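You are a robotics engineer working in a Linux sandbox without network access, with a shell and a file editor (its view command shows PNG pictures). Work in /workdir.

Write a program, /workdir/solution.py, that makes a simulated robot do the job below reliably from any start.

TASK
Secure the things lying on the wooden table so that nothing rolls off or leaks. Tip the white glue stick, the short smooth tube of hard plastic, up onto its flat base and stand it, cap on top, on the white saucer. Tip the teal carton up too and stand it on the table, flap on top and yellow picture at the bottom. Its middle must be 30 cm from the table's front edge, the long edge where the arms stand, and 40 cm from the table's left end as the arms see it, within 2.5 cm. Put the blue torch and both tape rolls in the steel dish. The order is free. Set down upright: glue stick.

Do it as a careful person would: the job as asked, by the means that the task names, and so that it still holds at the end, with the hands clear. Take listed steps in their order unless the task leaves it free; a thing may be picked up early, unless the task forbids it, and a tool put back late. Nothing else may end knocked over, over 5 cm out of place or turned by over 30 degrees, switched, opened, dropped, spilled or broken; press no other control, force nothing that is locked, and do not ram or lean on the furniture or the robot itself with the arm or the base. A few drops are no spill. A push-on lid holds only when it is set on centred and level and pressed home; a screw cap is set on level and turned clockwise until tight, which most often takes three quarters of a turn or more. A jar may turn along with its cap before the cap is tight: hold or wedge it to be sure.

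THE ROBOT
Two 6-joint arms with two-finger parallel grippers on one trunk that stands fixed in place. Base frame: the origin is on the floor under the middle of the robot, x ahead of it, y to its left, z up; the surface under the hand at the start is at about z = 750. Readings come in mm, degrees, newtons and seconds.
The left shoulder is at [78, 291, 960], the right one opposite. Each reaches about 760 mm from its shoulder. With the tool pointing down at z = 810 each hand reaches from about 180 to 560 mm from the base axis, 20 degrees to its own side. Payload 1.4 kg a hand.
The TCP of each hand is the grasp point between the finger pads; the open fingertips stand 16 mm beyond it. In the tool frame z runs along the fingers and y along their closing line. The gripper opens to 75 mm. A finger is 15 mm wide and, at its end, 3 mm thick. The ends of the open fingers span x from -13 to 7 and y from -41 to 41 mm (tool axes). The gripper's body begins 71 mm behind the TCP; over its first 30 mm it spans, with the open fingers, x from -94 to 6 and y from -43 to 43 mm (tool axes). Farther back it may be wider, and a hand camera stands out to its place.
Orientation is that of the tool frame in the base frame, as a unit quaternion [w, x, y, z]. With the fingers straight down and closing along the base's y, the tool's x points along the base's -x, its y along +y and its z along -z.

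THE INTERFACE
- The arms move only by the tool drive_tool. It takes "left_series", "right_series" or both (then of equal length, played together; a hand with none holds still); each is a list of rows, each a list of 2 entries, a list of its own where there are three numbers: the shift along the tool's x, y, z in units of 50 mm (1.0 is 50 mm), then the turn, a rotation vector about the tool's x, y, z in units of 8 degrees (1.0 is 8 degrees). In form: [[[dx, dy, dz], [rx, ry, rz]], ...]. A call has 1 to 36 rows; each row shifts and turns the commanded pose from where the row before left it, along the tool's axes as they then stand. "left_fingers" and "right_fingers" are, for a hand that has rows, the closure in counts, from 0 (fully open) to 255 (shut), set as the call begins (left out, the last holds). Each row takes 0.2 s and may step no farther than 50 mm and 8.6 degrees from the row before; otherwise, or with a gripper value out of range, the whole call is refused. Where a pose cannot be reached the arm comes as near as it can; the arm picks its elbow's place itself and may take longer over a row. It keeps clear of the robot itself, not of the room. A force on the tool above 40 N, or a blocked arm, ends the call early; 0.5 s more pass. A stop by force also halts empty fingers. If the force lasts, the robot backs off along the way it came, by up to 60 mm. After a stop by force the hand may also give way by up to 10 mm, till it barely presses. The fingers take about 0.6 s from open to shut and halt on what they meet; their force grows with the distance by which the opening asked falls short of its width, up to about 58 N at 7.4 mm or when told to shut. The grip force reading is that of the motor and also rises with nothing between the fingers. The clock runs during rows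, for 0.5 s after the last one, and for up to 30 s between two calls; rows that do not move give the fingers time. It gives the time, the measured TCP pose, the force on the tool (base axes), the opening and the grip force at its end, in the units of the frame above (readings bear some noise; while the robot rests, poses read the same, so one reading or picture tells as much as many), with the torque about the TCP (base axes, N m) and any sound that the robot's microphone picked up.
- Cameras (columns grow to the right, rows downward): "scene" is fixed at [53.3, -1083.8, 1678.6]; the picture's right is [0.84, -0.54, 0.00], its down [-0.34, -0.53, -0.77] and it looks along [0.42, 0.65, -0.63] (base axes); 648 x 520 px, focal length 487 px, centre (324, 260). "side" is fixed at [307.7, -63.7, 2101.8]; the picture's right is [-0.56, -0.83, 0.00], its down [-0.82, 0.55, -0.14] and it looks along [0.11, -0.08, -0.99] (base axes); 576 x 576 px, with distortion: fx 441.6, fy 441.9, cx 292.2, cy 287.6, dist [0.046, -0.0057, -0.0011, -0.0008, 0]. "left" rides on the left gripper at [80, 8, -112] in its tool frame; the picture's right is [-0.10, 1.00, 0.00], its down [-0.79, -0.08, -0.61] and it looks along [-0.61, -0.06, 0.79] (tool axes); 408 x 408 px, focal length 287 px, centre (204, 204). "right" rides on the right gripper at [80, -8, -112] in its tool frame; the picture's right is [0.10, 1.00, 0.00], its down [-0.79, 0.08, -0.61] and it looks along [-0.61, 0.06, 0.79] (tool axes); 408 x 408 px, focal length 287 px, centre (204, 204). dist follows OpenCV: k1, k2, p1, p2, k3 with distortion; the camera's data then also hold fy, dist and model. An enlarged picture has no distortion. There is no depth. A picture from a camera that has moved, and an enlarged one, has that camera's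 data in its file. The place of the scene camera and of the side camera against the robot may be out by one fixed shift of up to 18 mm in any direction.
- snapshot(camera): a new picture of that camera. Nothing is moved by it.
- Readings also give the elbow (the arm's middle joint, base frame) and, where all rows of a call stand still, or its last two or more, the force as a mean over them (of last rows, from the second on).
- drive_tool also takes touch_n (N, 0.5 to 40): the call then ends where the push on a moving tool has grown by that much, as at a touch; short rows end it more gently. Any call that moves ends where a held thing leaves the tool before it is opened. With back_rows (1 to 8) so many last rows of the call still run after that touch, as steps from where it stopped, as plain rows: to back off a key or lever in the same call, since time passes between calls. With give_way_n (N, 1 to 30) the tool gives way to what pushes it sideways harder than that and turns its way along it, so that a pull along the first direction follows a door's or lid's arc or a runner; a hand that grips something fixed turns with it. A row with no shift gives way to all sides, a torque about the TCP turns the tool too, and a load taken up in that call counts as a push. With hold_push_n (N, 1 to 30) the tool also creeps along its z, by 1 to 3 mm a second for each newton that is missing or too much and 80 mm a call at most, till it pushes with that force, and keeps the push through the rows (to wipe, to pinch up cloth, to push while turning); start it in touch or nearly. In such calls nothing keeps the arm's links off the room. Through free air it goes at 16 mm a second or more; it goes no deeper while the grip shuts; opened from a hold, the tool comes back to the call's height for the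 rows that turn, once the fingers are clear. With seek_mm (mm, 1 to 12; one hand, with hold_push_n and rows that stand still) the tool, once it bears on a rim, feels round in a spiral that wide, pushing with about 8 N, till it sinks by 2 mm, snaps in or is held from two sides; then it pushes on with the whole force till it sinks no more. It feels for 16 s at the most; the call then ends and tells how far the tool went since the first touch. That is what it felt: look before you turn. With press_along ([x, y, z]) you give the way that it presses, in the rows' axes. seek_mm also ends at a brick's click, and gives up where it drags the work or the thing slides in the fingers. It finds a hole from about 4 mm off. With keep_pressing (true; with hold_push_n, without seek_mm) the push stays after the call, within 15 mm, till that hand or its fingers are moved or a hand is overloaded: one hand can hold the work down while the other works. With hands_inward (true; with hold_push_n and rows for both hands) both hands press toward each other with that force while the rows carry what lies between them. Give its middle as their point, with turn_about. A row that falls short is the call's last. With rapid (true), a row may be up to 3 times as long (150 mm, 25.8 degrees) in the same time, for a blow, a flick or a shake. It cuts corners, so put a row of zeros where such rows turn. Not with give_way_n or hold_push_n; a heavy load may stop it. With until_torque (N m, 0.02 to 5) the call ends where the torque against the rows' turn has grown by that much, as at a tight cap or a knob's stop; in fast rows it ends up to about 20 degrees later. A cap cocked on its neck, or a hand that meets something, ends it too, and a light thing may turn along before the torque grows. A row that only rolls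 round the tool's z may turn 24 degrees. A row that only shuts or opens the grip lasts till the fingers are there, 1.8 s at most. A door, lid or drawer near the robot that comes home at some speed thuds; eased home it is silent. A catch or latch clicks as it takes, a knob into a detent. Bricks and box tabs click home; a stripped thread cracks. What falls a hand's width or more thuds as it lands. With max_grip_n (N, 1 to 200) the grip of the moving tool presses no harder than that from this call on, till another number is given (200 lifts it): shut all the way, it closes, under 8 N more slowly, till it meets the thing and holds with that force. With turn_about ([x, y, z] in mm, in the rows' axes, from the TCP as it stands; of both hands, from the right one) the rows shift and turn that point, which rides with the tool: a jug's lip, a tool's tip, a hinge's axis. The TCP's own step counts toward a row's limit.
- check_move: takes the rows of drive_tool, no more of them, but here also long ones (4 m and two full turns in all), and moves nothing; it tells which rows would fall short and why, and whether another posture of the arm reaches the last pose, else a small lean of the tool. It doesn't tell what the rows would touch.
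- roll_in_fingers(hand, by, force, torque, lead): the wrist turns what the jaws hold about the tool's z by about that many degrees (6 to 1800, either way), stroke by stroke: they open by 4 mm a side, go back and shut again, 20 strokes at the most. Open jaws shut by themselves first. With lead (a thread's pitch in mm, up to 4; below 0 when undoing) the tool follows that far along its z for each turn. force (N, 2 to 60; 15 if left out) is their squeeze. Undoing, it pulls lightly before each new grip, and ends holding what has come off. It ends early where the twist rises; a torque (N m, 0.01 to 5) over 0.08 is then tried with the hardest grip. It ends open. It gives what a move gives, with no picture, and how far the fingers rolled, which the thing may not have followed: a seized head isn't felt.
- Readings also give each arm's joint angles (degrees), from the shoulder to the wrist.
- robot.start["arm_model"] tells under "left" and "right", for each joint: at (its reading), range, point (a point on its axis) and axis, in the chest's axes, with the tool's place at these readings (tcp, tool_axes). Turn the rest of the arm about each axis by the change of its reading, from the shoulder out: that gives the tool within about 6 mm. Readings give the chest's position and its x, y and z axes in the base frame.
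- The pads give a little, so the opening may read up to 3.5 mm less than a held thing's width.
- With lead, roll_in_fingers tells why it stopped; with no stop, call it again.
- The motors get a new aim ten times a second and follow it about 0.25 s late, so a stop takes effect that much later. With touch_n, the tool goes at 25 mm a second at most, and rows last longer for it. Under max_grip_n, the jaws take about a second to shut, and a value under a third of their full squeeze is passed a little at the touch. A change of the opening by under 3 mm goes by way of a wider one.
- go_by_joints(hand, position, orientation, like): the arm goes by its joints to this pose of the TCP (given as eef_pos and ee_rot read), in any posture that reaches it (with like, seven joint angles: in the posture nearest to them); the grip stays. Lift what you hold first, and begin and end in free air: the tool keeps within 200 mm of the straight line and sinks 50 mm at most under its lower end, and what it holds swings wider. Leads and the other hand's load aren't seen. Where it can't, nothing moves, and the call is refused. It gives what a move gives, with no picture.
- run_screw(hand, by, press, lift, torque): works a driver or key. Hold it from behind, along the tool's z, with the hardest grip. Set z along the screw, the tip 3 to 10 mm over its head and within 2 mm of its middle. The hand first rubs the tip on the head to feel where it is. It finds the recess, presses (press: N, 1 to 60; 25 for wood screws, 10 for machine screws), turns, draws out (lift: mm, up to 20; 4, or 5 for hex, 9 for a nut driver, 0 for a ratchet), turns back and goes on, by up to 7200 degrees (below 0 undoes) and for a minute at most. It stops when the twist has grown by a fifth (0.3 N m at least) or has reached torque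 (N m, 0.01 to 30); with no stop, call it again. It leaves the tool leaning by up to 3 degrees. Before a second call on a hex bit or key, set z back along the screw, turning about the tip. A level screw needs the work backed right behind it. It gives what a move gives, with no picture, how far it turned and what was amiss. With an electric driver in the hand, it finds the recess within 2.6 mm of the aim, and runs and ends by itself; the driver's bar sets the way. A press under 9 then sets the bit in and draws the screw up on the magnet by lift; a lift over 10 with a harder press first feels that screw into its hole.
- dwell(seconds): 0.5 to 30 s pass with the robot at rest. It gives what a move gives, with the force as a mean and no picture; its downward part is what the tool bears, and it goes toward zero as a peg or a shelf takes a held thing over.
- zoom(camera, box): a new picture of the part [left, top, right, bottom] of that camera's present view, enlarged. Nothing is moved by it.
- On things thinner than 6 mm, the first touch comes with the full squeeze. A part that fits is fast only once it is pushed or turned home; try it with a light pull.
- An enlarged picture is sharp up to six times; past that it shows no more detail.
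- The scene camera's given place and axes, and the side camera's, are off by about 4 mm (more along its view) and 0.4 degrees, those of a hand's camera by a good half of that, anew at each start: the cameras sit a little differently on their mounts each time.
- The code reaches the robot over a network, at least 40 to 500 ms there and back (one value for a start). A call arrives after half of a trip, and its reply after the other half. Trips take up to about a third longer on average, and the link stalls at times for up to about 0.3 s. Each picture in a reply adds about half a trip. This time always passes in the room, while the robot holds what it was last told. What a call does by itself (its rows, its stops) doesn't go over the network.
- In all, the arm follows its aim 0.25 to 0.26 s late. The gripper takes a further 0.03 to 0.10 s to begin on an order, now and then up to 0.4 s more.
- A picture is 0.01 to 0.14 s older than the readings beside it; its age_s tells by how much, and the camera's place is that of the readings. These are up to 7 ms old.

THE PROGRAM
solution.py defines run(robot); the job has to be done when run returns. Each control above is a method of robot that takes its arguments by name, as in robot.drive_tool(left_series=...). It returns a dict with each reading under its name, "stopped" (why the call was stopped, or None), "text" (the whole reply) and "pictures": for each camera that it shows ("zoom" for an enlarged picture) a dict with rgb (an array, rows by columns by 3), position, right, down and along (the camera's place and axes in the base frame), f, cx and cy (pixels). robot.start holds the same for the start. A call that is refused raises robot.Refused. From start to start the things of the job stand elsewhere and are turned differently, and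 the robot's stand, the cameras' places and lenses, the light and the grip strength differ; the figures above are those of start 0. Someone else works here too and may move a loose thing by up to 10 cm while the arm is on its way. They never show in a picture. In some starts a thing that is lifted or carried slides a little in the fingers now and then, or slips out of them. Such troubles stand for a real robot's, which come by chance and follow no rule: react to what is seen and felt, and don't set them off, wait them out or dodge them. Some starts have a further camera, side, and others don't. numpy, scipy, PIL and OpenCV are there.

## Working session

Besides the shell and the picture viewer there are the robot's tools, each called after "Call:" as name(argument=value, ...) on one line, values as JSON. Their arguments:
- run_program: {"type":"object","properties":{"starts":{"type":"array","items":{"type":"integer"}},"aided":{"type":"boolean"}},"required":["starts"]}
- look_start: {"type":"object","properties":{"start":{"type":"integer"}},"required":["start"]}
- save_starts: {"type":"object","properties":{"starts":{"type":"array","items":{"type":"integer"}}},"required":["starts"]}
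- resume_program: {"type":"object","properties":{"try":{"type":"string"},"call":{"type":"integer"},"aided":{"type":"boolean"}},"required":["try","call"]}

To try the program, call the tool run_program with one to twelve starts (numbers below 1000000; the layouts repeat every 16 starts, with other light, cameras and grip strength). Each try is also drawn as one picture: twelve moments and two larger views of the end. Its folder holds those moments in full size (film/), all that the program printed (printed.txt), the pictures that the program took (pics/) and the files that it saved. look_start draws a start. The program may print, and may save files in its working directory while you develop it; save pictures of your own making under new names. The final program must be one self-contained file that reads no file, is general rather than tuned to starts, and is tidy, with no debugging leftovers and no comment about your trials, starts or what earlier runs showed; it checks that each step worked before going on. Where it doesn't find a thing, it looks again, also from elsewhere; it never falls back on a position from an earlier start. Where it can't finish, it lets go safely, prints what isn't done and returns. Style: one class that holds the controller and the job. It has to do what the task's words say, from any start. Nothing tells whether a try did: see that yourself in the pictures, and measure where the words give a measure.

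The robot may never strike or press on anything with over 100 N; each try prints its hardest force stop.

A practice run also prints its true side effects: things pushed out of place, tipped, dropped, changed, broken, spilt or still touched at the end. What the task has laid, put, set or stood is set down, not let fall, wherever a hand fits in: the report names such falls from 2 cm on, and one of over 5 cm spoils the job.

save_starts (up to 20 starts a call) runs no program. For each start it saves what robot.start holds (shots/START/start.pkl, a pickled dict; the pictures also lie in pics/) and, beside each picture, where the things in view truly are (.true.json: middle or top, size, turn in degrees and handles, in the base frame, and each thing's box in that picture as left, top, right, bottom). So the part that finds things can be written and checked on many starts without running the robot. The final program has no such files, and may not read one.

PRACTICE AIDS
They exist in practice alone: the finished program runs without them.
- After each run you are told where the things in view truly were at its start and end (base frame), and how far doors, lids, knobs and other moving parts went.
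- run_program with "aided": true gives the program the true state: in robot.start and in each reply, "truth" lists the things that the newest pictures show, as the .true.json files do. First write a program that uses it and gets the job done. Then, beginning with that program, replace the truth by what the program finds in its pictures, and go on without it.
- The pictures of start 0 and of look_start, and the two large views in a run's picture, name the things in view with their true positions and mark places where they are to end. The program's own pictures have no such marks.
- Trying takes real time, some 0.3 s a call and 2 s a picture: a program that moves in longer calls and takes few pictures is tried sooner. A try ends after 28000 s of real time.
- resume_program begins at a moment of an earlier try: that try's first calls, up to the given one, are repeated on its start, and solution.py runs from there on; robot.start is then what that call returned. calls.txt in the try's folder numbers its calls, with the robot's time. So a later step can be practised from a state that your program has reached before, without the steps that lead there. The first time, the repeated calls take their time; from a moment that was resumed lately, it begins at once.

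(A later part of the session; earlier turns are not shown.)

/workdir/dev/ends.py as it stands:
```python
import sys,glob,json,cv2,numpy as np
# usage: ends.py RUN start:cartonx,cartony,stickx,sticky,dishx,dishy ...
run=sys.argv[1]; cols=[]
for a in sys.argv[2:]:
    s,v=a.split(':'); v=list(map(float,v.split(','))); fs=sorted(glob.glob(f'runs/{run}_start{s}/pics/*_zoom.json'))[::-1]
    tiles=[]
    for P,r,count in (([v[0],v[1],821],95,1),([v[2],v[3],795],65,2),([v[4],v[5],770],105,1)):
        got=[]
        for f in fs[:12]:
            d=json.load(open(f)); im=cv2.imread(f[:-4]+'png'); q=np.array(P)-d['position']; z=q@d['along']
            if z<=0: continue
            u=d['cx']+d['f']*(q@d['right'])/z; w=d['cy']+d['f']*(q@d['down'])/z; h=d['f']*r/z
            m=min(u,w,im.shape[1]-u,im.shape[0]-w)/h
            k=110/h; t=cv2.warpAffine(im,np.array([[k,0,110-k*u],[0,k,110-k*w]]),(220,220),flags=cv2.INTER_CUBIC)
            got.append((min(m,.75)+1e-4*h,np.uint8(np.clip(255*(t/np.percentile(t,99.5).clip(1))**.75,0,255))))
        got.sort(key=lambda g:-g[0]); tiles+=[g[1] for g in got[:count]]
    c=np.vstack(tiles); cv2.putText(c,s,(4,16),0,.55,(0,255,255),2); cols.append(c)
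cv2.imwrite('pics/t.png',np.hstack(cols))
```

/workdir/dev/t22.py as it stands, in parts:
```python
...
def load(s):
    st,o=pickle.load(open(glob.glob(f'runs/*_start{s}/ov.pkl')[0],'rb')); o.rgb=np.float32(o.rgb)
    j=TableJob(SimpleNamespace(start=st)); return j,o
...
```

View /workdir/pics/t.png

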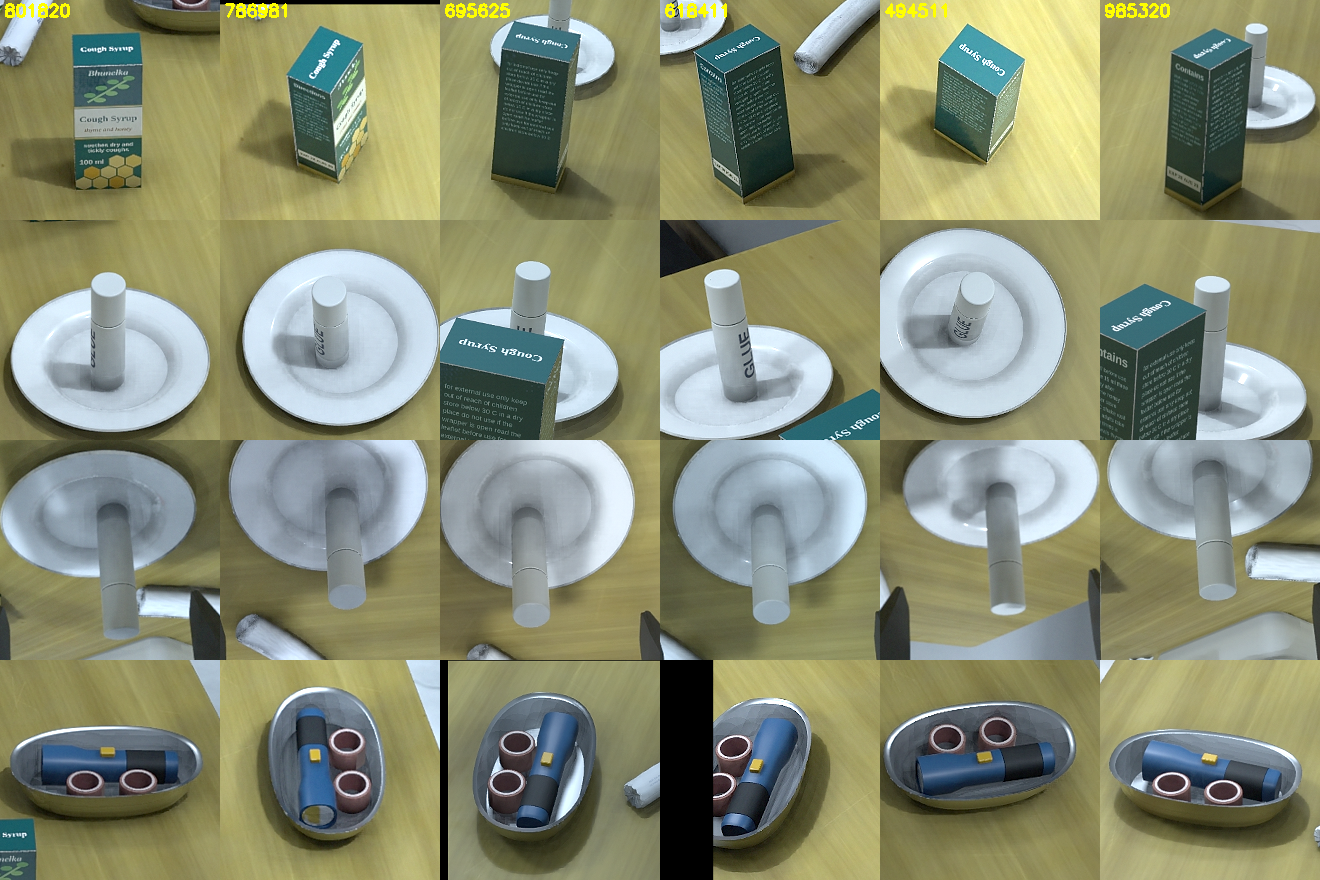

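Call:
run_program(starts=[716097,6883,961366,875162,613838,594682])

```text
start 716097: the program ran to its end; ended at 565 s after 302 calls; force stops 0; side effects: none; picture: runs/054_start716097/film.png
truly, at the start (base frame, mm): glue stick middle [263.0, 118.0, 760.0], turned -90.0 degrees; saucer top [524.0, 133.0, 755.0], turned 153.0 degrees; cough syrup carton middle [350.0, 1.0, 771.0], turned 0.0 degrees; table top top [665.0, -250.0, 750.0], turned -90.0 degrees; pocket torch middle [431.0, 292.0, 767.0], turned -139.0 degrees; dressing dish top [371.0, -201.0, 754.0], turned -51.0 degrees; plaster tape roll middle [238.0, -50.0, 762.0], turned 137.0 degrees; plaster tape roll middle [213.0, -133.0, 762.0], turned -7.0 degrees; carton flap middle [350.0, 73.0, 771.0], turned to -0.0 degrees (shut 0.0, open 88.0); glue stick cap middle [231.0, 118.0, 760.0], turned -90.0 degrees; steel dressing dish middle [371.0, -201.0, 769.0], turned -51.0 degrees; torch switch middle [429.0, 290.0, 784.0], slid to 0.0 (shut 0.0, open 8.0); saucer middle [524.0, 133.0, 759.0], turned 153.0 degrees; long wrapped bandage middle [516.0, -266.0, 762.0]; red latch middle [710.0, -113.0, 848.0], turned to 0.0 degrees (shut 0.0, open 70.0); long gauze roll middle [668.0, 90.0, 763.0]
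truly, at the end (base frame, mm): glue stick middle [533.0, 128.0, 791.0], turned 103.0 degrees; saucer top [524.0, 133.0, 755.0], turned 153.0 degrees; cough syrup carton middle [502.0, -42.0, 821.0], turned -111.0 degrees; table top top [665.0, -250.0, 750.0], turned -90.0 degrees; pocket torch middle [366.0, -216.0, 771.0], turned 129.0 degrees; dressing dish top [372.0, -206.0, 754.0], turned -52.0 degrees; plaster tape roll middle [379.0, -177.0, 766.0], turned 43.0 degrees; plaster tape roll middle [406.0, -215.0, 766.0], turned 24.0 degrees
truly, parts that move: carton flap turns from 0 (shut) to 88 (open) degrees: -0 at the start, -0 to -0 on the way, -0 at the end; torch switch slides from 0 (shut) to 8 (open) mm: 0 at the start, 0 to 0 on the way, -0 at the end; red latch turns from 0 (shut) to 70 (open) degrees: 0 at the start, 0 to 0 on the way, 0 at the end; clear case lid turns from 0 (shut) to 95 (open) degrees: -0 at the start, -0 to -0 on the way, -0 at the end; first-aid box lid turns from 0 (shut) to 90 (open) degrees: -0 at the start, -0 to -0 on the way, -0 at the end
All is done.

start 6883: the program ran to its end; ended at 531 s after 285 calls; force stops 0; side effects: none; picture: runs/054_start6883/film.png
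truly, at the start (base frame, mm): glue stick middle [364.0, 168.0, 760.0], turned -90.0 degrees; saucer top [587.0, 167.0, 755.0], turned 11.0 degrees; cough syrup carton middle [450.0, 51.0, 771.0], turned 0.0 degrees; table top top [765.0, -200.0, 750.0], turned -90.0 degrees; pocket torch middle [486.0, 326.0, 767.0], turned 107.0 degrees; dressing dish top [380.0, -200.0, 754.0], turned -93.0 degrees; plaster tape roll middle [391.0, 107.0, 762.0], turned -89.0 degrees; plaster tape roll middle [321.0, -36.0, 762.0], turned -115.0 degrees; glue stick cap middle [332.0, 168.0, 760.0], turned -90.0 degrees; carton flap middle [450.0, 123.0, 771.0], turned to -0.0 degrees (shut 0.0, open 88.0); torch switch middle [486.0, 328.0, 784.0], slid to 0.0 (shut 0.0, open 8.0); steel dressing dish middle [380.0, -200.0, 769.0], turned -93.0 degrees; saucer middle [587.0, 167.0, 759.0], turned 11.0 degrees; long wrapped bandage middle [616.0, -216.0, 762.0]
truly, at the end (base frame, mm): glue stick middle [590.0, 163.0, 791.0], turned 21.0 degrees; saucer top [587.0, 167.0, 755.0], turned 11.0 degrees; cough syrup carton middle [599.0, -5.0, 821.0], turned -140.0 degrees; table top top [765.0, -200.0, 750.0], turned -90.0 degrees; pocket torch middle [369.0, -204.0, 771.0], turned 90.0 degrees; dressing dish top [380.0, -200.0, 754.0], turned -92.0 degrees; plaster tape roll middle [401.0, -228.0, 766.0], turned -100.0 degrees; plaster tape roll middle [405.0, -182.0, 766.0], turned 111.0 degrees
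truly, parts that move: carton flap turns from 0 (shut) to 88 (open) degrees: -0 at the start, -0 to -0 on the way, -0 at the end; torch switch slides from 0 (shut) to 8 (open) mm: 0 at the start, 0 to 0 on the way, -0 at the end; red latch turns from 0 (shut) to 70 (open) degrees: 0 at the start, 0 to 0 on the way, 0 at the end; clear case lid turns from 0 (shut) to 95 (open) degrees: -0 at the start, -0 to -0 on the way, -0 at the end; first-aid box lid turns from 0 (shut) to 90 (open) degrees: -0 at the start, -0 to -0 on the way, -0 at the end
All is done.

start 961366: the program ran to its end; ended at 531 s after 261 calls; force stops 0; side effects: none; picture: runs/054_start961366/film.png
truly, at the start (base frame, mm): glue stick middle [363.0, 168.0, 760.0], turned -90.0 degrees; saucer top [623.0, 219.0, 755.0], turned -45.0 degrees; cough syrup carton middle [450.0, 51.0, 771.0], turned 0.0 degrees; table top top [765.0, -200.0, 750.0], turned -90.0 degrees; pocket torch middle [392.0, 330.0, 767.0], turned 161.0 degrees; dressing dish top [439.0, -253.0, 754.0], turned -165.0 degrees; plaster tape roll middle [360.0, 42.0, 762.0], turned -31.0 degrees; plaster tape roll middle [321.0, -116.0, 762.0], turned -16.0 degrees; glue stick cap middle [331.0, 168.0, 760.0], turned -90.0 degrees; torch switch middle [390.0, 330.0, 784.0], slid to 0.0 (shut 0.0, open 8.0); carton flap middle [450.0, 123.0, 771.0], turned to -0.0 degrees (shut 0.0, open 88.0); steel dressing dish middle [439.0, -253.0, 769.0], turned -165.0 degrees; saucer middle [623.0, 219.0, 759.0], turned -45.0 degrees; long wrapped bandage middle [616.0, -216.0, 762.0]
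truly, at the end (base frame, mm): glue stick middle [626.0, 220.0, 791.0], turned 27.0 degrees; saucer top [623.0, 219.0, 755.0], turned -45.0 degrees; cough syrup carton middle [595.0, 6.0, 821.0], turned 180.0 degrees; table top top [765.0, -200.0, 750.0], turned -90.0 degrees; pocket torch middle [436.0, -263.0, 771.0], turned 11.0 degrees; dressing dish top [438.0, -252.0, 754.0], turned -167.0 degrees; plaster tape roll middle [451.0, -224.0, 766.0], turned -136.0 degrees; plaster tape roll middle [406.0, -236.0, 766.0], turned -140.0 degrees
truly, parts that move: torch switch slides from 0 (shut) to 8 (open) mm: 0 at the start, 0 to 0 on the way, -0 at the end; carton flap turns from 0 (shut) to 88 (open) degrees: -0 at the start, -0 to -0 on the way, -0 at the end; red latch turns from 0 (shut) to 70 (open) degrees: 0 at the start, 0 to 0 on the way, 0 at the end; clear case lid turns from 0 (shut) to 95 (open) degrees: -0 at the start, -0 to -0 on the way, -0 at the end; first-aid box lid turns from 0 (shut) to 90 (open) degrees: -0 at the start, -0 to -0 on the way, -0 at the end
All is done.

start 875162: the program ran to its end; ended at 628 s after 337 calls; force stops 0; side effects: none; picture: runs/054_start875162/film.png
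truly, at the start (base frame, mm): glue stick middle [264.0, 118.0, 760.0], turned -90.0 degrees; saucer top [500.0, 227.0, 755.0], turned 46.0 degrees; cough syrup carton middle [350.0, 1.0, 771.0], turned 0.0 degrees; table top top [665.0, -250.0, 750.0], turned -90.0 degrees; pocket torch middle [259.0, 241.0, 767.0], turned -178.0 degrees; dressing dish top [360.0, -321.0, 754.0], turned -36.0 degrees; plaster tape roll middle [217.0, 54.0, 762.0], turned -91.0 degrees; plaster tape roll middle [214.0, -244.0, 762.0], turned -109.0 degrees; glue stick cap middle [232.0, 118.0, 760.0], turned -90.0 degrees; torch switch middle [256.0, 241.0, 784.0], slid to 0.0 (shut 0.0, open 8.0); carton flap middle [350.0, 73.0, 771.0], turned to -0.0 degrees (shut 0.0, open 88.0); steel dressing dish middle [360.0, -321.0, 769.0], turned -36.0 degrees; long wrapped bandage middle [516.0, -266.0, 762.0]; saucer middle [500.0, 227.0, 759.0], turned 46.0 degrees; red latch middle [710.0, -113.0, 848.0], turned to 0.0 degrees (shut 0.0, open 70.0); torn foil wrapper middle [612.0, -319.0, 753.0]
truly, at the end (base frame, mm): glue stick middle [506.0, 227.0, 791.0], turned 64.0 degrees; saucer top [500.0, 227.0, 755.0], turned 46.0 degrees; cough syrup carton middle [507.0, -47.0, 821.0], turned -110.0 degrees; table top top [665.0, -250.0, 750.0], turned -90.0 degrees; pocket torch middle [359.0, -331.0, 771.0], turned 149.0 degrees; dressing dish top [361.0, -320.0, 754.0], turned -33.0 degrees; plaster tape roll middle [396.0, -316.0, 766.0], turned -164.0 degrees; plaster tape roll middle [357.0, -292.0, 766.0], turned -21.0 degrees
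truly, parts that move: torch switch slides from 0 (shut) to 8 (open) mm: 0 at the start, 0 to 0 on the way, -0 at the end; carton flap turns from 0 (shut) to 88 (open) degrees: -0 at the start, -0 to 0.1 on the way, 0 at the end; red latch turns from 0 (shut) to 70 (open) degrees: 0 at the start, 0 to 0 on the way, 0 at the end; clear case lid turns from 0 (shut) to 95 (open) degrees: -0 at the start, -0 to -0 on the way, -0 at the end; first-aid box lid turns from 0 (shut) to 90 (open) degrees: -0 at the start, -0 to -0 on the way, -0 at the end
All is done.

start 613838: the program ran to its end; ended at 514 s after 257 calls; force stops 0; side effects: none; picture: runs/054_start613838/film.png
truly, at the start (base frame, mm): glue stick middle [363.0, 168.0, 760.0], turned -90.0 degrees; saucer top [621.0, 171.0, 755.0], turned -12.0 degrees; cough syrup carton middle [450.0, 51.0, 771.0], turned 0.0 degrees; table top top [765.0, -200.0, 750.0], turned -90.0 degrees; pocket torch middle [352.0, 333.0, 767.0], turned -22.0 degrees; dressing dish top [386.0, -216.0, 754.0], turned 132.0 degrees; plaster tape roll middle [347.0, 7.0, 762.0], turned -75.0 degrees; plaster tape roll middle [396.0, -65.0, 762.0], turned -105.0 degrees; glue stick cap middle [331.0, 168.0, 760.0], turned -90.0 degrees; steel dressing dish middle [386.0, -216.0, 769.0], turned 132.0 degrees; torch switch middle [354.0, 332.0, 784.0], slid to 0.0 (shut 0.0, open 8.0); carton flap middle [450.0, 123.0, 771.0], turned to -0.0 degrees (shut 0.0, open 88.0); long wrapped bandage middle [616.0, -216.0, 762.0]; saucer middle [621.0, 171.0, 759.0], turned -12.0 degrees
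truly, at the end (base frame, mm): glue stick middle [614.0, 169.0, 791.0], turned 19.0 degrees; saucer top [621.0, 171.0, 755.0], turned -12.0 degrees; cough syrup carton middle [601.0, 4.0, 821.0], turned -170.0 degrees; table top top [765.0, -200.0, 750.0], turned -90.0 degrees; pocket torch middle [399.0, -207.0, 771.0], turned -49.0 degrees; dressing dish top [392.0, -217.0, 754.0], turned 130.0 degrees; plaster tape roll middle [390.0, -251.0, 766.0], turned 173.0 degrees; plaster tape roll middle [357.0, -211.0, 766.0], turned -134.0 degrees
truly, parts that move: torch switch slides from 0 (shut) to 8 (open) mm: 0 at the start, 0 to 0 on the way, -0 at the end; carton flap turns from 0 (shut) to 88 (open) degrees: -0 at the start, -0 to -0 on the way, -0 at the end; red latch turns from 0 (shut) to 70 (open) degrees: 0 at the start, 0 to 0 on the way, 0 at the end; clear case lid turns from 0 (shut) to 95 (open) degrees: -0 at the start, -0 to -0 on the way, -0 at the end; first-aid box lid turns from 0 (shut) to 90 (open) degrees: -0 at the start, -0 to -0 on the way, -0 at the end
All is done.

start 594682: the program ran to its end; ended at 769 s after 375 calls; force stops 0; side effects: none; picture: runs/054_start594682/film.png
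truly, at the start (base frame, mm): glue stick middle [264.0, 118.0, 760.0], turned -90.0 degrees; saucer top [500.0, 227.0, 755.0], turned 46.0 degrees; cough syrup carton middle [350.0, 1.0, 771.0], turned 0.0 degrees; table top top [665.0, -250.0, 750.0], turned -90.0 degrees; pocket torch middle [259.0, 241.0, 767.0], turned -178.0 degrees; dressing dish top [360.0, -321.0, 754.0], turned -36.0 degrees; plaster tape roll middle [217.0, 54.0, 762.0], turned -91.0 degrees; plaster tape roll middle [214.0, -244.0, 762.0], turned -109.0 degrees; torch switch middle [256.0, 241.0, 784.0], slid to 0.0 (shut 0.0, open 8.0); carton flap middle [350.0, 73.0, 771.0], turned to -0.0 degrees (shut 0.0, open 88.0); glue stick cap middle [232.0, 118.0, 760.0], turned -90.0 degrees; steel dressing dish middle [360.0, -321.0, 769.0], turned -36.0 degrees; saucer middle [500.0, 227.0, 759.0], turned 46.0 degrees; long wrapped bandage middle [516.0, -266.0, 762.0]; torn foil wrapper middle [612.0, -319.0, 753.0]; long gauze roll middle [668.0, 90.0, 763.0]
truly, at the end (base frame, mm): glue stick middle [504.0, 229.0, 791.0], turned 120.0 degrees; saucer top [500.0, 227.0, 755.0], turned 46.0 degrees; cough syrup carton middle [499.0, -46.0, 821.0], turned -110.0 degrees; table top top [665.0, -250.0, 750.0], turned -90.0 degrees; pocket torch middle [359.0, -331.0, 771.0], turned 148.0 degrees; dressing dish top [361.0, -320.0, 754.0], turned -37.0 degrees; plaster tape roll middle [351.0, -285.0, 767.0], turned -25.0 degrees; plaster tape roll middle [392.0, -313.0, 766.0], turned 178.0 degrees
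truly, parts that move: torch switch slides from 0 (shut) to 8 (open) mm: 0 at the start, 0 to 0 on the way, 0 at the end; carton flap turns from 0 (shut) to 88 (open) degrees: -0 at the start, -0 to -0 on the way, 0 at the end; red latch turns from 0 (shut) to 70 (open) degrees: 0 at the start, 0 to 0 on the way, 0 at the end; clear case lid turns from 0 (shut) to 95 (open) degrees: -0 at the start, -0 to -0 on the way, -0 at the end; first-aid box lid turns from 0 (shut) to 90 (open) degrees: -0 at the start, -0 to -0 on the way, -0 at the end
Trouble: the right arm stopped: stopped in row 15 (right hand): the held thing left the tool; the commanded pose is now the measured one.
All is done.
```

```bash
cd /workdir/dev; cat src/50_things.py
```

```text
    # ---------------------------------------------------------------- finding things

    @staticmethod
    def ring(power, count=32):
        """Points round a section of half widths 1."""
        angles = np.linspace(0, 2 * np.pi, count, endpoint=False)
        points = np.c_[np.cos(angles), np.sin(angles)]
        return points / (abs(points) ** power).sum(1, keepdims=True) ** (1 / power)

    def model(self, name):
        """A thing that is not yet found, with the corners of its shape and points and normals on its skin."""
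        thing = self.Thing(name, **SHAPES[name])
        rings, section = np.array(thing.rings, float), self.ring(thing.power)
        thing.length, thing.half = np.ptp(rings[:, 0]), rings[:, 1:].max(0)
        thing.corners = np.vstack([np.c_[section * ring[1:], np.full(32, ring[0])] for ring in rings])
        section = section[::2]
        outward = np.sign(section) * abs(section) ** (thing.power - 1)
        outward = np.c_[outward / np.linalg.norm(outward, axis=1, keepdims=True), np.zeros(16)]
        skin = [(section * [np.interp(z, rings[:, 0], half) for half in rings.T[1:]], z, outward)
                for z in np.linspace(rings[0, 0], rings[-1, 0], int(thing.length / 11) + 3)]
        skin += [(section * ring[1:] * share, ring[0] + share * way / 5, np.tile(way * Z, (16, 1)))
                 for ring, way in ((rings[0], -1), (rings[-1], 1)) for share in (0.4, 0.86)]
        thing.skin = np.vstack([np.c_[across, np.full(16, z)] for across, z, _ in skin])
        thing.normals = np.vstack([normals for _, _, normals in skin])
        thing.rests = [self.pose(height * Z, tilt * Y) @ self.pose(turn=spin * Z) for spin, tilt, height in thing.rests]
        return thing

    def silhouette(self, shot, points):
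        mask = np.zeros(shot.rgb.shape[:2], np.uint8)
        spots = np.clip(self.project(shot, points[(points - shot.pose[:3, 3]) @ shot.pose[:3, 2] > 10]), -5000, 5000)
        return cv2.fillConvexPoly(mask, cv2.convexHull(np.int32(spots)), 1) if len(spots) else mask

    def colours(self, shot):
        """Masks of the picture's colours, judged against the wood so that the light doesn't matter."""
        if not hasattr(shot, "masks"):
            wood = shot.rgb[self.is_wood(shot.rgb)]
            if len(wood) > 3000:
                self.wood[shot.camera] = np.median(wood, 0)
            rgb = (cv2.GaussianBlur(shot.rgb, (0, 0), 0.7) + 0.5) / self.wood[shot.camera]
            light = rgb[..., 1]
            reddish, bluish = np.log(rgb[..., 0] / light), np.log(rgb[..., 2] / light)
            warmth = reddish + 0.22 * bluish
            seen = cv2.erode(np.uint8(shot.rgb.any(-1)), np.ones((3, 3))) > 0
            for part in getattr(shot, "hidden", ()):
                seen[cv2.dilate(self.silhouette(shot, part), np.ones((11, 11))) > 0] = False
            pink, blue = (warmth > 0.19) & (bluish > 0.05), (warmth < -0.16) & (bluish > 0.55 - 0.3 * reddish)
            teal = (warmth < -0.11) & (bluish > 0.14) & ~blue
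            grey = (bluish > 0.35) & ~(pink | blue | teal)
            masks = dict(pink=pink, blue=blue, teal=teal, grey=grey, pale=grey & (light > 0.55),
                         dark=(bluish > 0.26) & (light < 0.75) & ~(pink | blue), cool=(reddish < -0.1) & ~grey,
                         unwood=grey | pink | blue | teal, unteal=~teal, seen=seen)
            shot.masks = {name: np.uint8(mask & seen) for name, mask in masks.items()}
            shot.light = np.float32(np.log(light))
        return shot.masks

    def canvas(self, shot, thing, pose=None):
        """Layers of a picture: the thing's colours, the brightness, where it can show, and its telling colour."""
        masks = self.colours(shot)
        telling, seen = masks[thing.colours[0]], masks["seen"].copy()
        fill = np.max([masks[name] for name in thing.colours], 0)
        if pose is not None:
            for other in self.things:
                if other is thing or other.pose is None or other.hollow:
                    continue
                near, far = (np.linalg.norm((place - shot.pose)[:2, 3]) for place in (other.pose, pose))
                if other.held or near < far - 15:
                    seen[self.silhouette(shot, self.carry(other.pose, other.corners)) > 0] = 0
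            if not thing.hollow and self.inside(self.dish, pose[:3, 3], 8):
                # The steel mirrors all but the telling colour, and the dish's wall hides the rest.
                fill = telling = cv2.morphologyEx(telling, cv2.MORPH_CLOSE, np.ones((9, 9)))
                seen *= self.silhouette(shot, self.carry(self.dish.pose, self.dish.corners * [0.92, 0.9, 1]))
        return np.dstack([fill, shot.light, seen, telling])

    def outline(self, shot, thing, pose, count):
        """Points on the thing's outline as the camera sees it, and the outward direction at each."""
        corners = self.carry(pose, thing.corners)
        spots = self.project(shot, corners)
        order = cv2.convexHull(np.float32(spots), returnPoints=False)[:, 0]
        order = np.r_[order, order[0]]
        run = np.r_[0, np.cumsum(np.linalg.norm(np.diff(spots[order], axis=0), axis=1))]
        marks = (np.arange(count) + 0.5) / count * run[-1]
        index = np.searchsorted(run, marks) - 1
        first, edge = corners[order[index]], np.diff(corners[order], axis=0)[index]
        points = first + edge * ((marks - run[index]) / np.diff(run)[index])[:, None]
        outward = np.cross(edge, points - shot.pose[:3, 3])
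        outward *= np.sign((outward * (points - corners.mean(0))).sum(1, keepdims=True))
        return points, outward / np.linalg.norm(outward, axis=1, keepdims=True)

    def matches(self, shot, canvas, thing, pose, shifts, gap, count=48):
        """How well outline and colour bands match the picture, from 0 to 1, for the pose under each shift."""
        def under(image, points):
            return self.sample(image, self.project(shot, shifts[:, None] + points))

        points, outward = self.outline(shot, thing, pose, count)
        depth = gap * np.resize([1, 0.4], count)[:, None] * outward
        inner, outer = under(canvas, points - depth), under(canvas, points + depth)
        filled = np.maximum(inner[..., 0], (points - pose[:3, 3]) @ pose[:3, 2] < thing.yellow)
        edge = np.max([1 - outer[..., 0], inner[..., 3] - outer[..., 3],
                       0.5 * np.minimum(1, abs(inner[..., 1] - outer[..., 1]) / 0.3)], 0)
        match = (filled * edge * outer[..., 2]).sum(1) / np.maximum(outer[..., 2].sum(1), 0.45 * count)
        toward = (shot.pose[:3, 3] - pose[:3, 3]) @ pose[:3, :3]
        for low, high, colour, share in thing.bands:
            band = (thing.skin[:, 2] > low) & (thing.skin[:, 2] < high)
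            facing = thing.normals[band] @ toward / np.linalg.norm(toward)
            if facing.max() < 0.04:
                continue
            points = self.carry(pose, thing.skin[band][facing >= 0.7 * facing.max()])
            seen = under(canvas, points)[..., 2]
            found = (under(shot.masks[colour], points) * seen).sum(1)
            match *= 0.4 + 0.6 * np.minimum(1, (found + 1) / (share * seen.sum(1) + 1))
        return match

    def refine(self, shots, thing, pose, propped=False):
        """The best match in the pictures near a resting pose; a propped thing's height and tilt are sought too."""
        def fit(pose, shifts, gap):
            return np.mean([self.matches(*view, thing, pose, shifts, gap, 96) for view in views], 0)

        def moved(pose, shift, heading, tilt):
            tilted = self.nudge(pose, np.r_[shift, tilt * np.cross(Z, pose[:3, 2])])
            return self.nudge(tilted, np.r_[0, 0, 0, heading * Z])

        views, steps = [(shot, self.canvas(shot, thing, pose)) for shot in shots], range(-3, 4)
        grid = np.array(list(product(steps, steps, steps if propped else [0])))
        reach = np.linalg.norm(thing.corners @ pose[:2, :3].T, axis=1).max()
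        turns = list(product([0] if thing.power == 2 and abs(pose[2, 2]) > 0.95 else steps, steps if propped else [0]))
        for step in (8, 5) * propped + (3, 1.5, 0.7):
            trials = np.multiply(turns, np.degrees(step / reach))
            found = np.array([fit(moved(pose, 0 * Z, *turn), grid * step, 1 + 1.2 * step) for turn in trials])
            weights = np.exp((found - found.max()) / 0.012)
            weights /= weights.sum()
            pose = moved(pose, weights.sum(0) @ grid * step, *weights.sum(1) @ trials)
        return pose, fit(pose, np.zeros((1, 3)), 3.5)[0]

    def seam(self, shot, pose):
        """How clearly the seam of the glue stick's cap shows on the side of z; below zero if on the other."""
        toward = (shot.pose[:3, 3] - pose[:3, 3]) @ pose[:3, :3]
        around = np.arctan2(toward[1], toward[0]) + np.radians(np.arange(-40, 41, 10))
        along = np.arange(-24, 24.1, 0.25)
        points = 10 * np.c_[np.cos(around), np.sin(around), 0 * around][:, None] + along[:, None] * Z
        light = self.sample(np.log(shot.rgb.sum(-1) + 1), self.project(shot, self.carry(pose, points)))
        # The seam runs all round, unlike the print.
        dip = np.percentile(np.minimum(np.roll(light, 8, 1), np.roll(light, -8, 1)) - light, 25, axis=0)
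        ahead, behind = (dip[abs(along - seam) < 4.5].max(initial=0) for seam in (14.8, -14.8))
        return ahead - behind

    def is_rolled(self, shot):
        """Whether the torch has rolled so that its switch, yellow like the wood, is no longer on top."""
        top = self.project(shot, self.carry(self.torch.pose, SWITCH_TOP))
        return self.sample(self.colours(shot)["unwood"], top).mean() > 0.55

    def share_seen(self, shot, thing, pose):
        """How much of the thing's outline would show in the picture."""
        outline = self.outline(shot, thing, pose, 48)[0]
        return self.sample(self.canvas(shot, thing, pose), self.project(shot, outline))[:, 2].mean()

    def drift(self, thing, pose):
        """How far the thing's farthest corner would have to go to this pose."""
        return np.linalg.norm(self.carry(pose, thing.corners) - self.carry(thing.pose, thing.corners), axis=1).max()

    def inside(self, vessel, points, margin=0.0):
        """Which points are over the dish or saucer, at least a margin in from its rim."""
        if vessel.pose is None:
            return np.zeros(points.shape[:-1], bool)
        local = (points - vessel.pose[:3, 3]) @ vessel.pose[:3, :2]
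        return (abs(local / (vessel.half - margin)) ** vessel.power).sum(-1) < 1

    def on_saucer(self, thing, pose):
        return thing is self.stick and pose is not None and self.inside(self.saucer, pose[:3, 3])

    def floor(self, points):
        """The height of what a thing would rest on there."""
        return TABLE + sum(vessel.hollow[-1][2] * self.inside(vessel, points, 8) for vessel in (self.dish, self.saucer))

    def on_table(self, points):
        """How far points are in from the table's front edge and left end, whichever is less."""
        return (((points - self.corner[:3, 3]) @ self.corner[:3, :2]) * [1, -1]).min(-1)

    @staticmethod
    def map_places(pitch):
        """A grid of points on the mapped part of the table."""
        rows, columns = np.indices((int(MAP[2] / pitch), int(MAP[3] / pitch)))
        return np.stack([MAP[0] + pitch * rows, MAP[1] + pitch * columns, np.full(rows.shape, TABLE)], -1)

    def search(self, shot, thing, allowed):
        """The best match of a thing that rests anywhere in the picture where it is allowed: pose and match."""
        canvas, size = self.canvas(shot, thing), max(thing.length, 2 * thing.half.max())
        pitch = np.clip(thing.half.min() / 2.5, 4, 9)
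        places = self.map_places(pitch)
        shape = places.shape[:2]
        places[..., 2] = TABLE if thing.hollow else self.floor(places)
        free = (self.on_table(places) > -10) & allowed(places)
        best = (None, 0.0)
        for rest in thing.rests:
            middle = TABLE + self.carry(rest, thing.corners)[:, 2].mean()
            filled, _, _, telling = cv2.split(self.from_above(shot, canvas, MAP[:2], shape, pitch, middle))
            wide, narrow = int(size / 2 / pitch) | 1, int(2 * thing.half.min() / pitch) | 1
            seeds = places[free & (cv2.blur(telling, (wide, wide)) > 0.1) & (cv2.blur(filled, (narrow, narrow)) > 0.35)]
            cells = np.floor(seeds[:, :2] / (0.2 * np.linalg.norm(shot.pose[:3, 3] - seeds[:1]) + 30)) @ [1000, 1]
            upright = abs(rest[2, 2]) > 0.9
            span = 1 if upright and thing.power == 2 else 360 if len(thing.bands) > 1 and not upright else 180
            found, tried = [], []
            for cell in np.unique(cells):
                group = seeds[cells == cell]
                for heading in np.arange(0, span, np.degrees(2.6 * pitch / size)):
                    pose = self.pose(group.mean(0), heading * Z) @ rest
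                    fits = self.matches(shot, canvas, thing, pose, group - group.mean(0), 1.4 * pitch, 40)
                    found.append((fits.max(), self.pose(group[fits.argmax()], heading * Z) @ rest))
            for fit, pose in sorted(found, key=lambda item: -item[0]):
                if len(tried) < 4 and fit > 0.15 and all(abs(pose - other)[:3, 3].max() > 15
                                                         or abs(pose - other)[:3, :3].max() > 0.5 for other in tried):
                    tried.append(pose)
                    best = max(best, self.confirm(shot, thing, pose, new=True), key=lambda item: item[1])
        return best

    def confirm(self, shot, thing, pose, new=False):
        """Refine a resting thing's pose; a new find has to show well, and a new glue stick the seam of its cap."""
        pose, match = self.refine([shot], thing, pose)
        if new:
            match *= min(self.share_seen(shot, thing, pose) / 0.8, 1)
        if thing is not self.stick:
            return pose, match
        seam = self.seam(shot, pose)
        if seam < (0 if new else -0.05):
            pose = pose @ self.pose(turn=180 * X)
        return pose, match * (min(0.4 + abs(seam) / 0.05, 1) if new else 1)

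    def contrasts(self, views, pose, shifts, count=48):
        """How much of the glue stick's outline runs along steps in brightness in the views, under each shift."""
        steps = shown = 0
        for shot, canvas in views:
            points, outward = self.outline(shot, self.stick, pose, count)
            onward = np.cross(outward, points - shot.pose[:3, 3])
            onward /= np.linalg.norm(onward, axis=1, keepdims=True)
            inner, outer, behind, ahead = (self.sample(canvas, self.project(shot, shifts[:, None] + points + 2.5 * way))
                                           for way in (-outward, outward, -onward, onward))
            across, along = abs(inner - outer)[..., 1], abs(behind - ahead)[..., 1]
            seen = inner[..., 2] * outer[..., 2]
            steps = steps + (seen * inner[..., 0] * (across - along) / (across + along + 0.02)).sum(1)
            shown = shown + seen.sum(1)
        return 2 * steps / np.maximum(shown, 1.6 * count)

    def search_saucer(self, shots):
        """The glue stick's best match, standing or lying on the saucer; white on white is told by its edges."""
        stick, middle = self.stick, self.saucer.pose[:3, 3]
        shifts = np.array([(x, y, 0) for x, y in product(range(-57, 58, 3), repeat=2) if np.hypot(x, y) < 58])
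        radii, _, rises = np.array(self.saucer.hollow[::-1]).T
        trials = [(self.pose(middle + rises[0] * Z) @ stick.rests[1], shifts[np.linalg.norm(shifts, axis=1) < 26])]
        for heading in range(0, 180, 6):
            poses = self.pose(middle, heading * Z) @ self.pose(turn=np.arange(74, 107, 4)[:, None] * Y)
            axes = self.carry(poses, np.outer(np.linspace(-40, 40, 11), Z)) - middle
            under = np.interp(np.linalg.norm((shifts[:, None, None] + axes)[..., :2], axis=-1), radii, rises, right=0)
            rise = (under - axes[..., 2]).max(-1) + stick.half[0]
            # In each place it lies at the tilt that brings its middle lowest.
            trials += [(pose, (shifts + rise[:, [k]] * Z)[rise.argmin(1) == k]) for k, pose in enumerate(poses)]
        views = [(shot, self.canvas(shot, stick, trials[0][0])) for shot in shots]
        best = (trials[0][0], 0.0)
        for pose, shifts in (trial for trial in trials if len(trial[1])):
            fits = self.contrasts(views, pose, shifts)
            best = max(best, (self.pose(shifts[fits.argmax()]) @ pose, fits.max()), key=lambda item: item[1])
        pose, match = best
        seam, lying = sum(self.seam(shot, pose) for shot in shots), pose[2, 2] < 0.9
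        if seam < (0 if lying else -0.1):
            pose = pose @ self.pose(turn=180 * X)
        # The saucer's own ring looks much like a lying tube, but has no seam.
        return pose, match * (min(0.6 + abs(seam) / 0.1, 1) if lying else 1)

    def find_corner(self, shot):
        """The table top's front left corner, as a pose with x along the left end and y along the front edge."""
        masks = self.colours(shot)
        wood = self.from_above(shot, masks["seen"] - masks["unwood"], MAP[:2], MAP[2:]) > 0.5
        wood = cv2.morphologyEx(np.uint8(wood), cv2.MORPH_OPEN, np.ones((9, 9)))
        labels, sizes = cv2.connectedComponentsWithStats(wood)[1:3]
        top = labels == 1 + sizes[1:, cv2.CC_STAT_AREA].argmax()
        seen = self.from_above(shot, masks["seen"], MAP[:2], MAP[2:]) > 0.5
        edges = []
        for axis, cells in enumerate((np.c_[top.argmax(0), np.arange(MAP[3])][top.any(0)],
                                      np.c_[np.arange(MAP[2]), MAP[3] - 1 - top[:, ::-1].argmax(1)][top.any(1)])):
            outward = np.array([(-1, 0), (0, 1)][axis])
            cells = cells[seen[tuple(np.clip(cells + 6 * outward, 0, np.array(MAP[2:]) - 1).T)]]
            if len(cells) < 100:
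                raise self.Trouble("the table's edges aren't seen")
            points, eye = cells + MAP[:2] - 2 * outward, shot.pose[:3, 3]
            if (eye[:2] - np.median(points, 0)) @ outward > 0:
                # From this side the outline is the lower edge of the board.
                points = points + (points - eye[:2]) * TABLE_THICKNESS / (eye[2] - TABLE)
            edges.append(points)
        front, left = edges
        line = least_squares(lambda line: front[:, 0] - line[0] - line[1] * front[:, 1],
                             [np.median(front[:, 0]), 0], loss="cauchy").x
        frame = self.pose([line[0], 0, TABLE], -np.degrees(np.arctan(line[1])) * Z)
        self.corner = frame @ self.pose(np.median((left - frame[:2, 3]) @ frame[:2, 1]) * Y)

    def map_clutter(self, shot, lost):
        """How high everything else on the table can be at most, from what it hides of the wood."""
        other = self.colours(shot)["unwood"].copy()
        for thing in self.things:
            if thing.pose is not None and thing not in lost:
                corners = self.carry(thing.pose, thing.corners)
                other[cv2.dilate(self.silhouette(shot, np.r_[corners, corners * [1, 1, 0] + TABLE * Z] if thing.hollow
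                                                 else corners), np.ones((15, 15))) > 0] = 0
        places = self.map_places(2)
        shape = places.shape[:2]
        solid = np.uint8((self.on_table(places) > 6) & (self.from_above(shot, other, MAP[:2], shape, 2, TABLE) > 0.5))
        solid = cv2.morphologyEx(solid, cv2.MORPH_OPEN, np.ones((4, 4))) > 0
        self.clutter = np.zeros(shape, np.float32)
        for height in TABLE + np.arange(8, 160, 8):
            self.clutter[solid] = height
            solid &= self.from_above(shot, other, MAP[:2], shape, 2, height) > 0.5
```

```bash
cd /workdir; python dev/ends.py 054 716097:502,-42,533,128,372,-206 6883:599,-5,590,163,380,-200 961366:595,6,626,220,438,-252 875162:507,-47,506,227,361,-320 613838:601,4,614,169,392,-217 594682:499,-46,504,229,361,-320
python - <<'EOF'
import glob,json,cv2,numpy as np
rows=[]
for r in ('052_start506943','054_start594682'):
    T=[]
    for f in sorted(glob.glob(f'/workdir/runs/{r}/pics/*_zoom.json')):
        d=json.load(open(f)); n=int(f.split('/')[-1][:3])
        if d['position'][2]<1300 and n>55:
            im=cv2.imread(f[:-4]+'png'); im=cv2.resize(np.uint8(255*(im/im.max())**.6),(200,200)); cv2.putText(im,f"{n} z{d['position'][2]:.0f}",(4,16),0,.5,(0,255,255),2); T.append(im)
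    T=(T+[0*T[0]]*14)[:14]; rows+=[np.hstack(T[:7]),np.hstack(T[7:])]
cv2.imwrite('/workdir/pics/slips.png',np.vstack(rows))
EOF
```

```text
(no output)
```

View /workdir/pics/t.png

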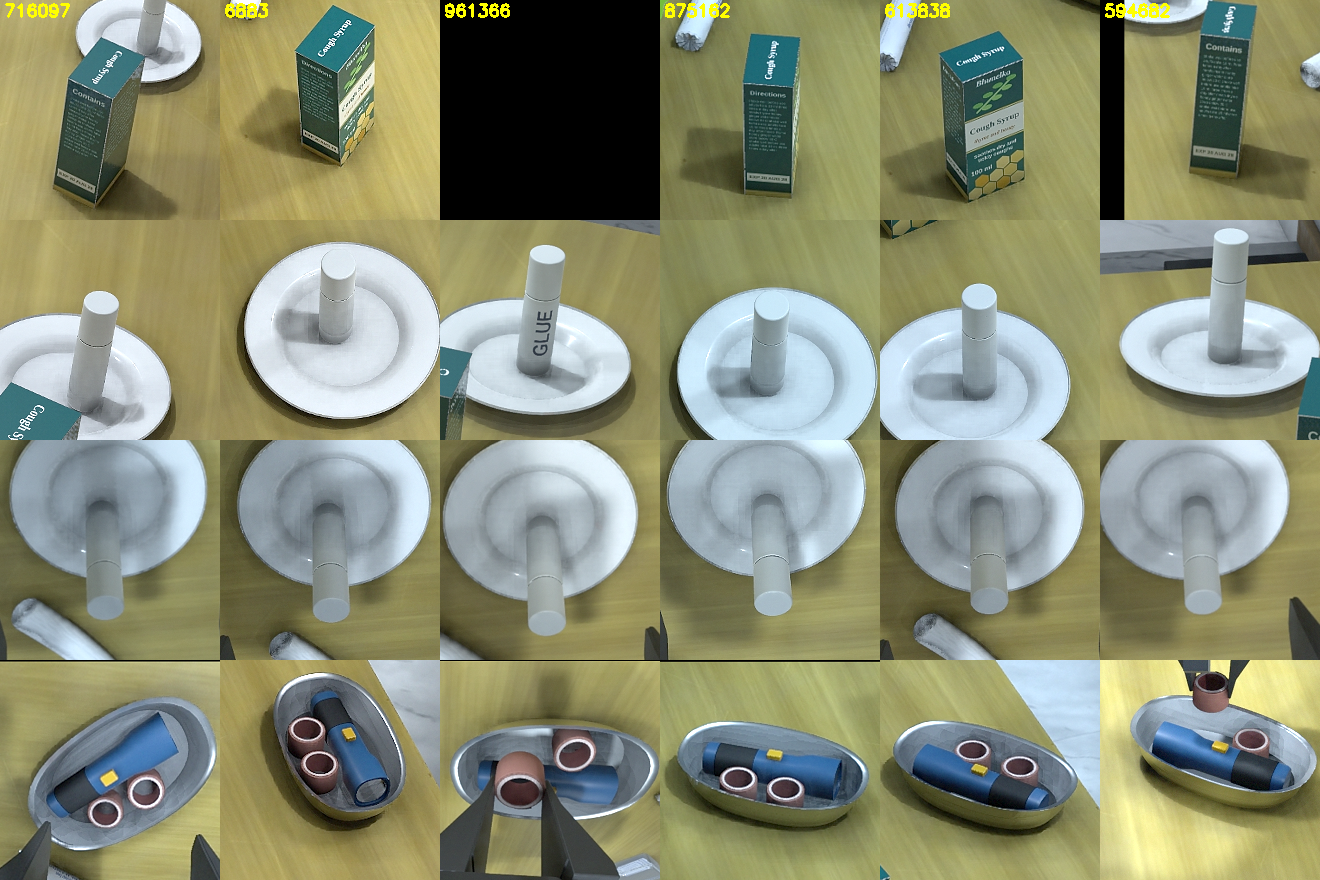

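View /workdir/pics/slips.png

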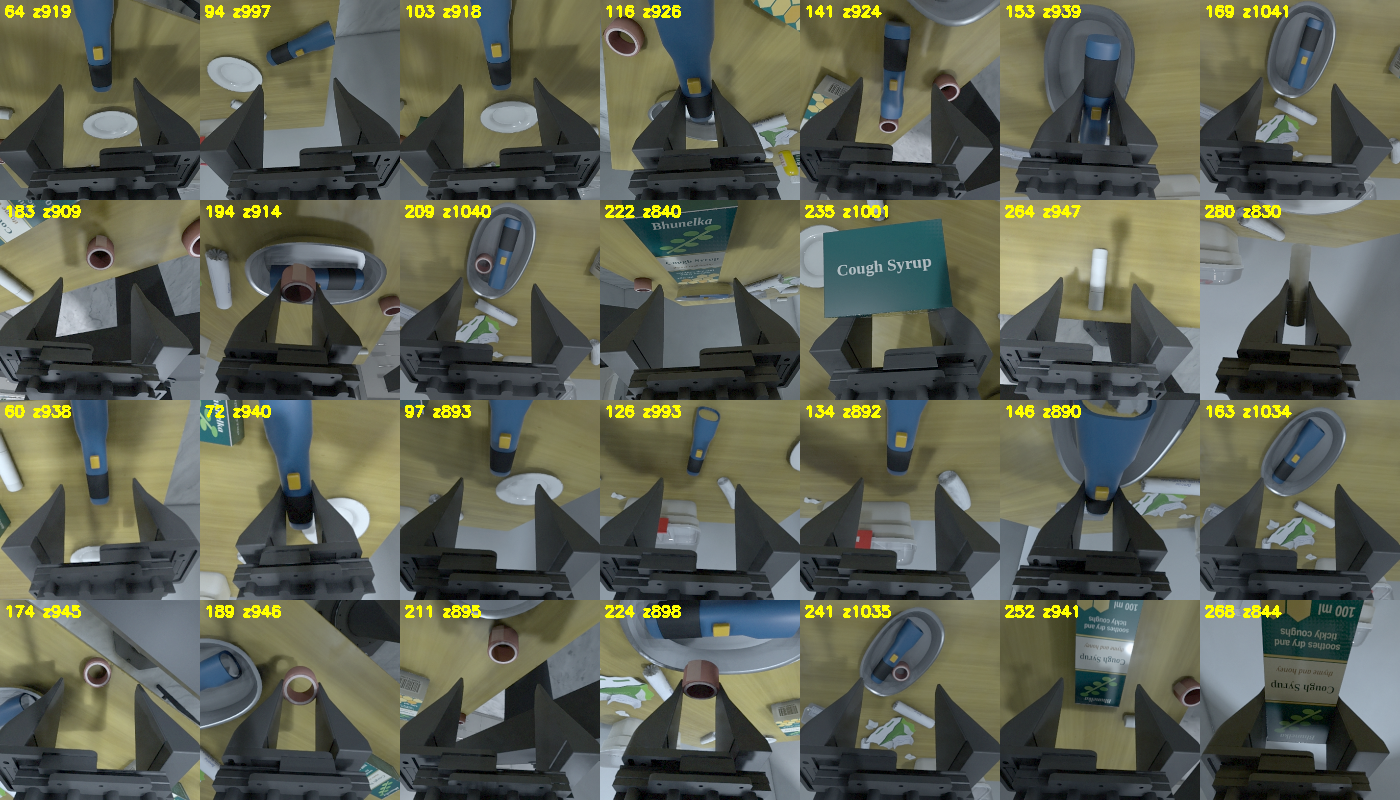

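```bash
cd /workdir; python - <<'EOF'
import glob,json,cv2,numpy as np
rows=[]
for r in ('054_start961366','054_start594682'):
    T=[]
    for f in sorted(glob.glob(f'/workdir/runs/{r}/pics/*_zoom.json'))[::-1]:
        if json.load(open(f))['position'][2]>1150 and len(T)<5:
            im=cv2.imread(f[:-4]+'png'); T.append(cv2.resize(np.uint8(255*(im/im.max())**.7),(320,260)))
    rows.append(np.hstack(T))
cv2.imwrite('/workdir/pics/t.png',np.vstack(rows))
E=[(539-550,-2),(0,1),(-1,-3),(-7,-9),(-9,-1),(-1,0),(-10,2),(1,4),(-2,1),(2,-7),(-10,-2),(-2,2),(2,8),(-1,-5),(-5,6),(7,3),(1,4),(-1,4)]
print(np.hypot(*np.array(E).T).round(1))
EOF
cmp dev/core38.py solution.py && cmp runs/054_start6883/solution.py solution.py && echo "final file = tested file"
grep -n "^import\|^from\|^class\|^def\|print(\|open(\|truth\|pickle\|/tmp\|/workdir" solution.py; grep -n -i "#.*\(trial\|earlier run\|layout\|debug\)" solution.py
```

```text
[11.2  1.   3.2 11.4  9.1  1.  10.2  4.1  2.2  7.3 10.2  2.8  8.2  5.1
  7.8  7.6  4.1  4.1]
final file = tested file
7:from contextlib import suppress
8:from itertools import product
9:from types import SimpleNamespace
11:import cv2
12:import numpy as np
13:from scipy.optimize import least_squares
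14:from scipy.spatial.transform import Rotation
97:class TableJob:
1571:                    print(f"Trouble: {trouble}.")
1577:            print(f"Giving up: {trouble}.")
1579:        print(f"Not done: {undone}." if undone else "All is done.")
1582:def run(robot):
```

View /workdir/pics/t.png

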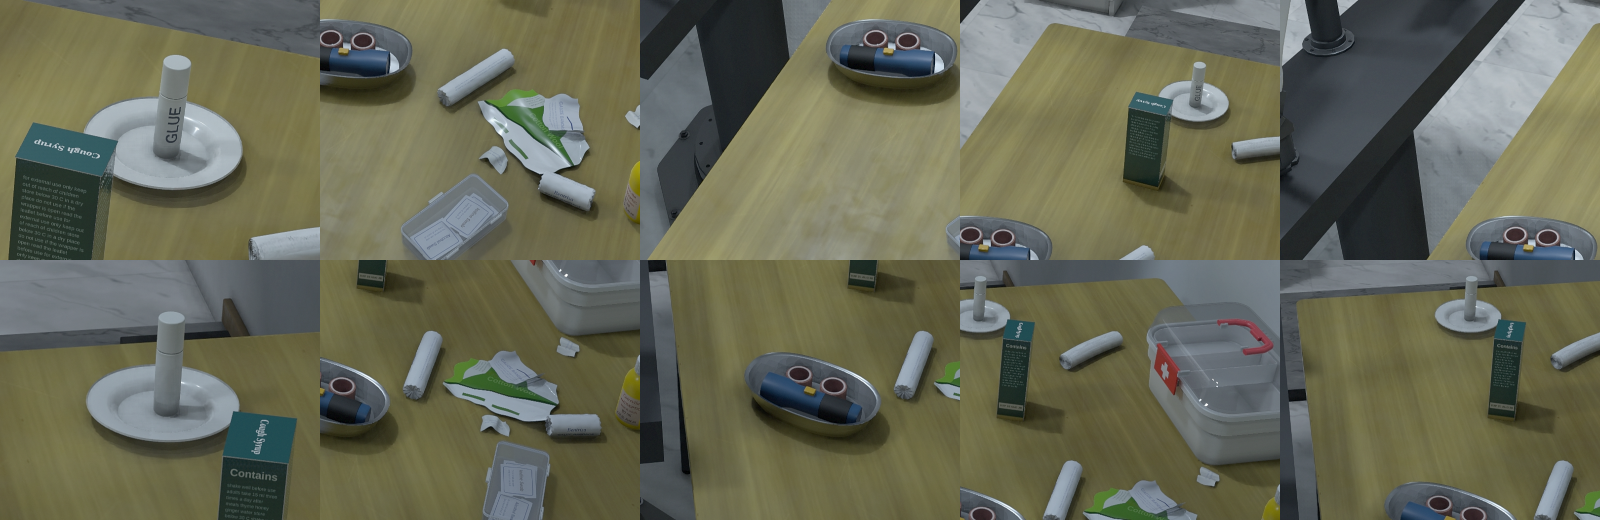

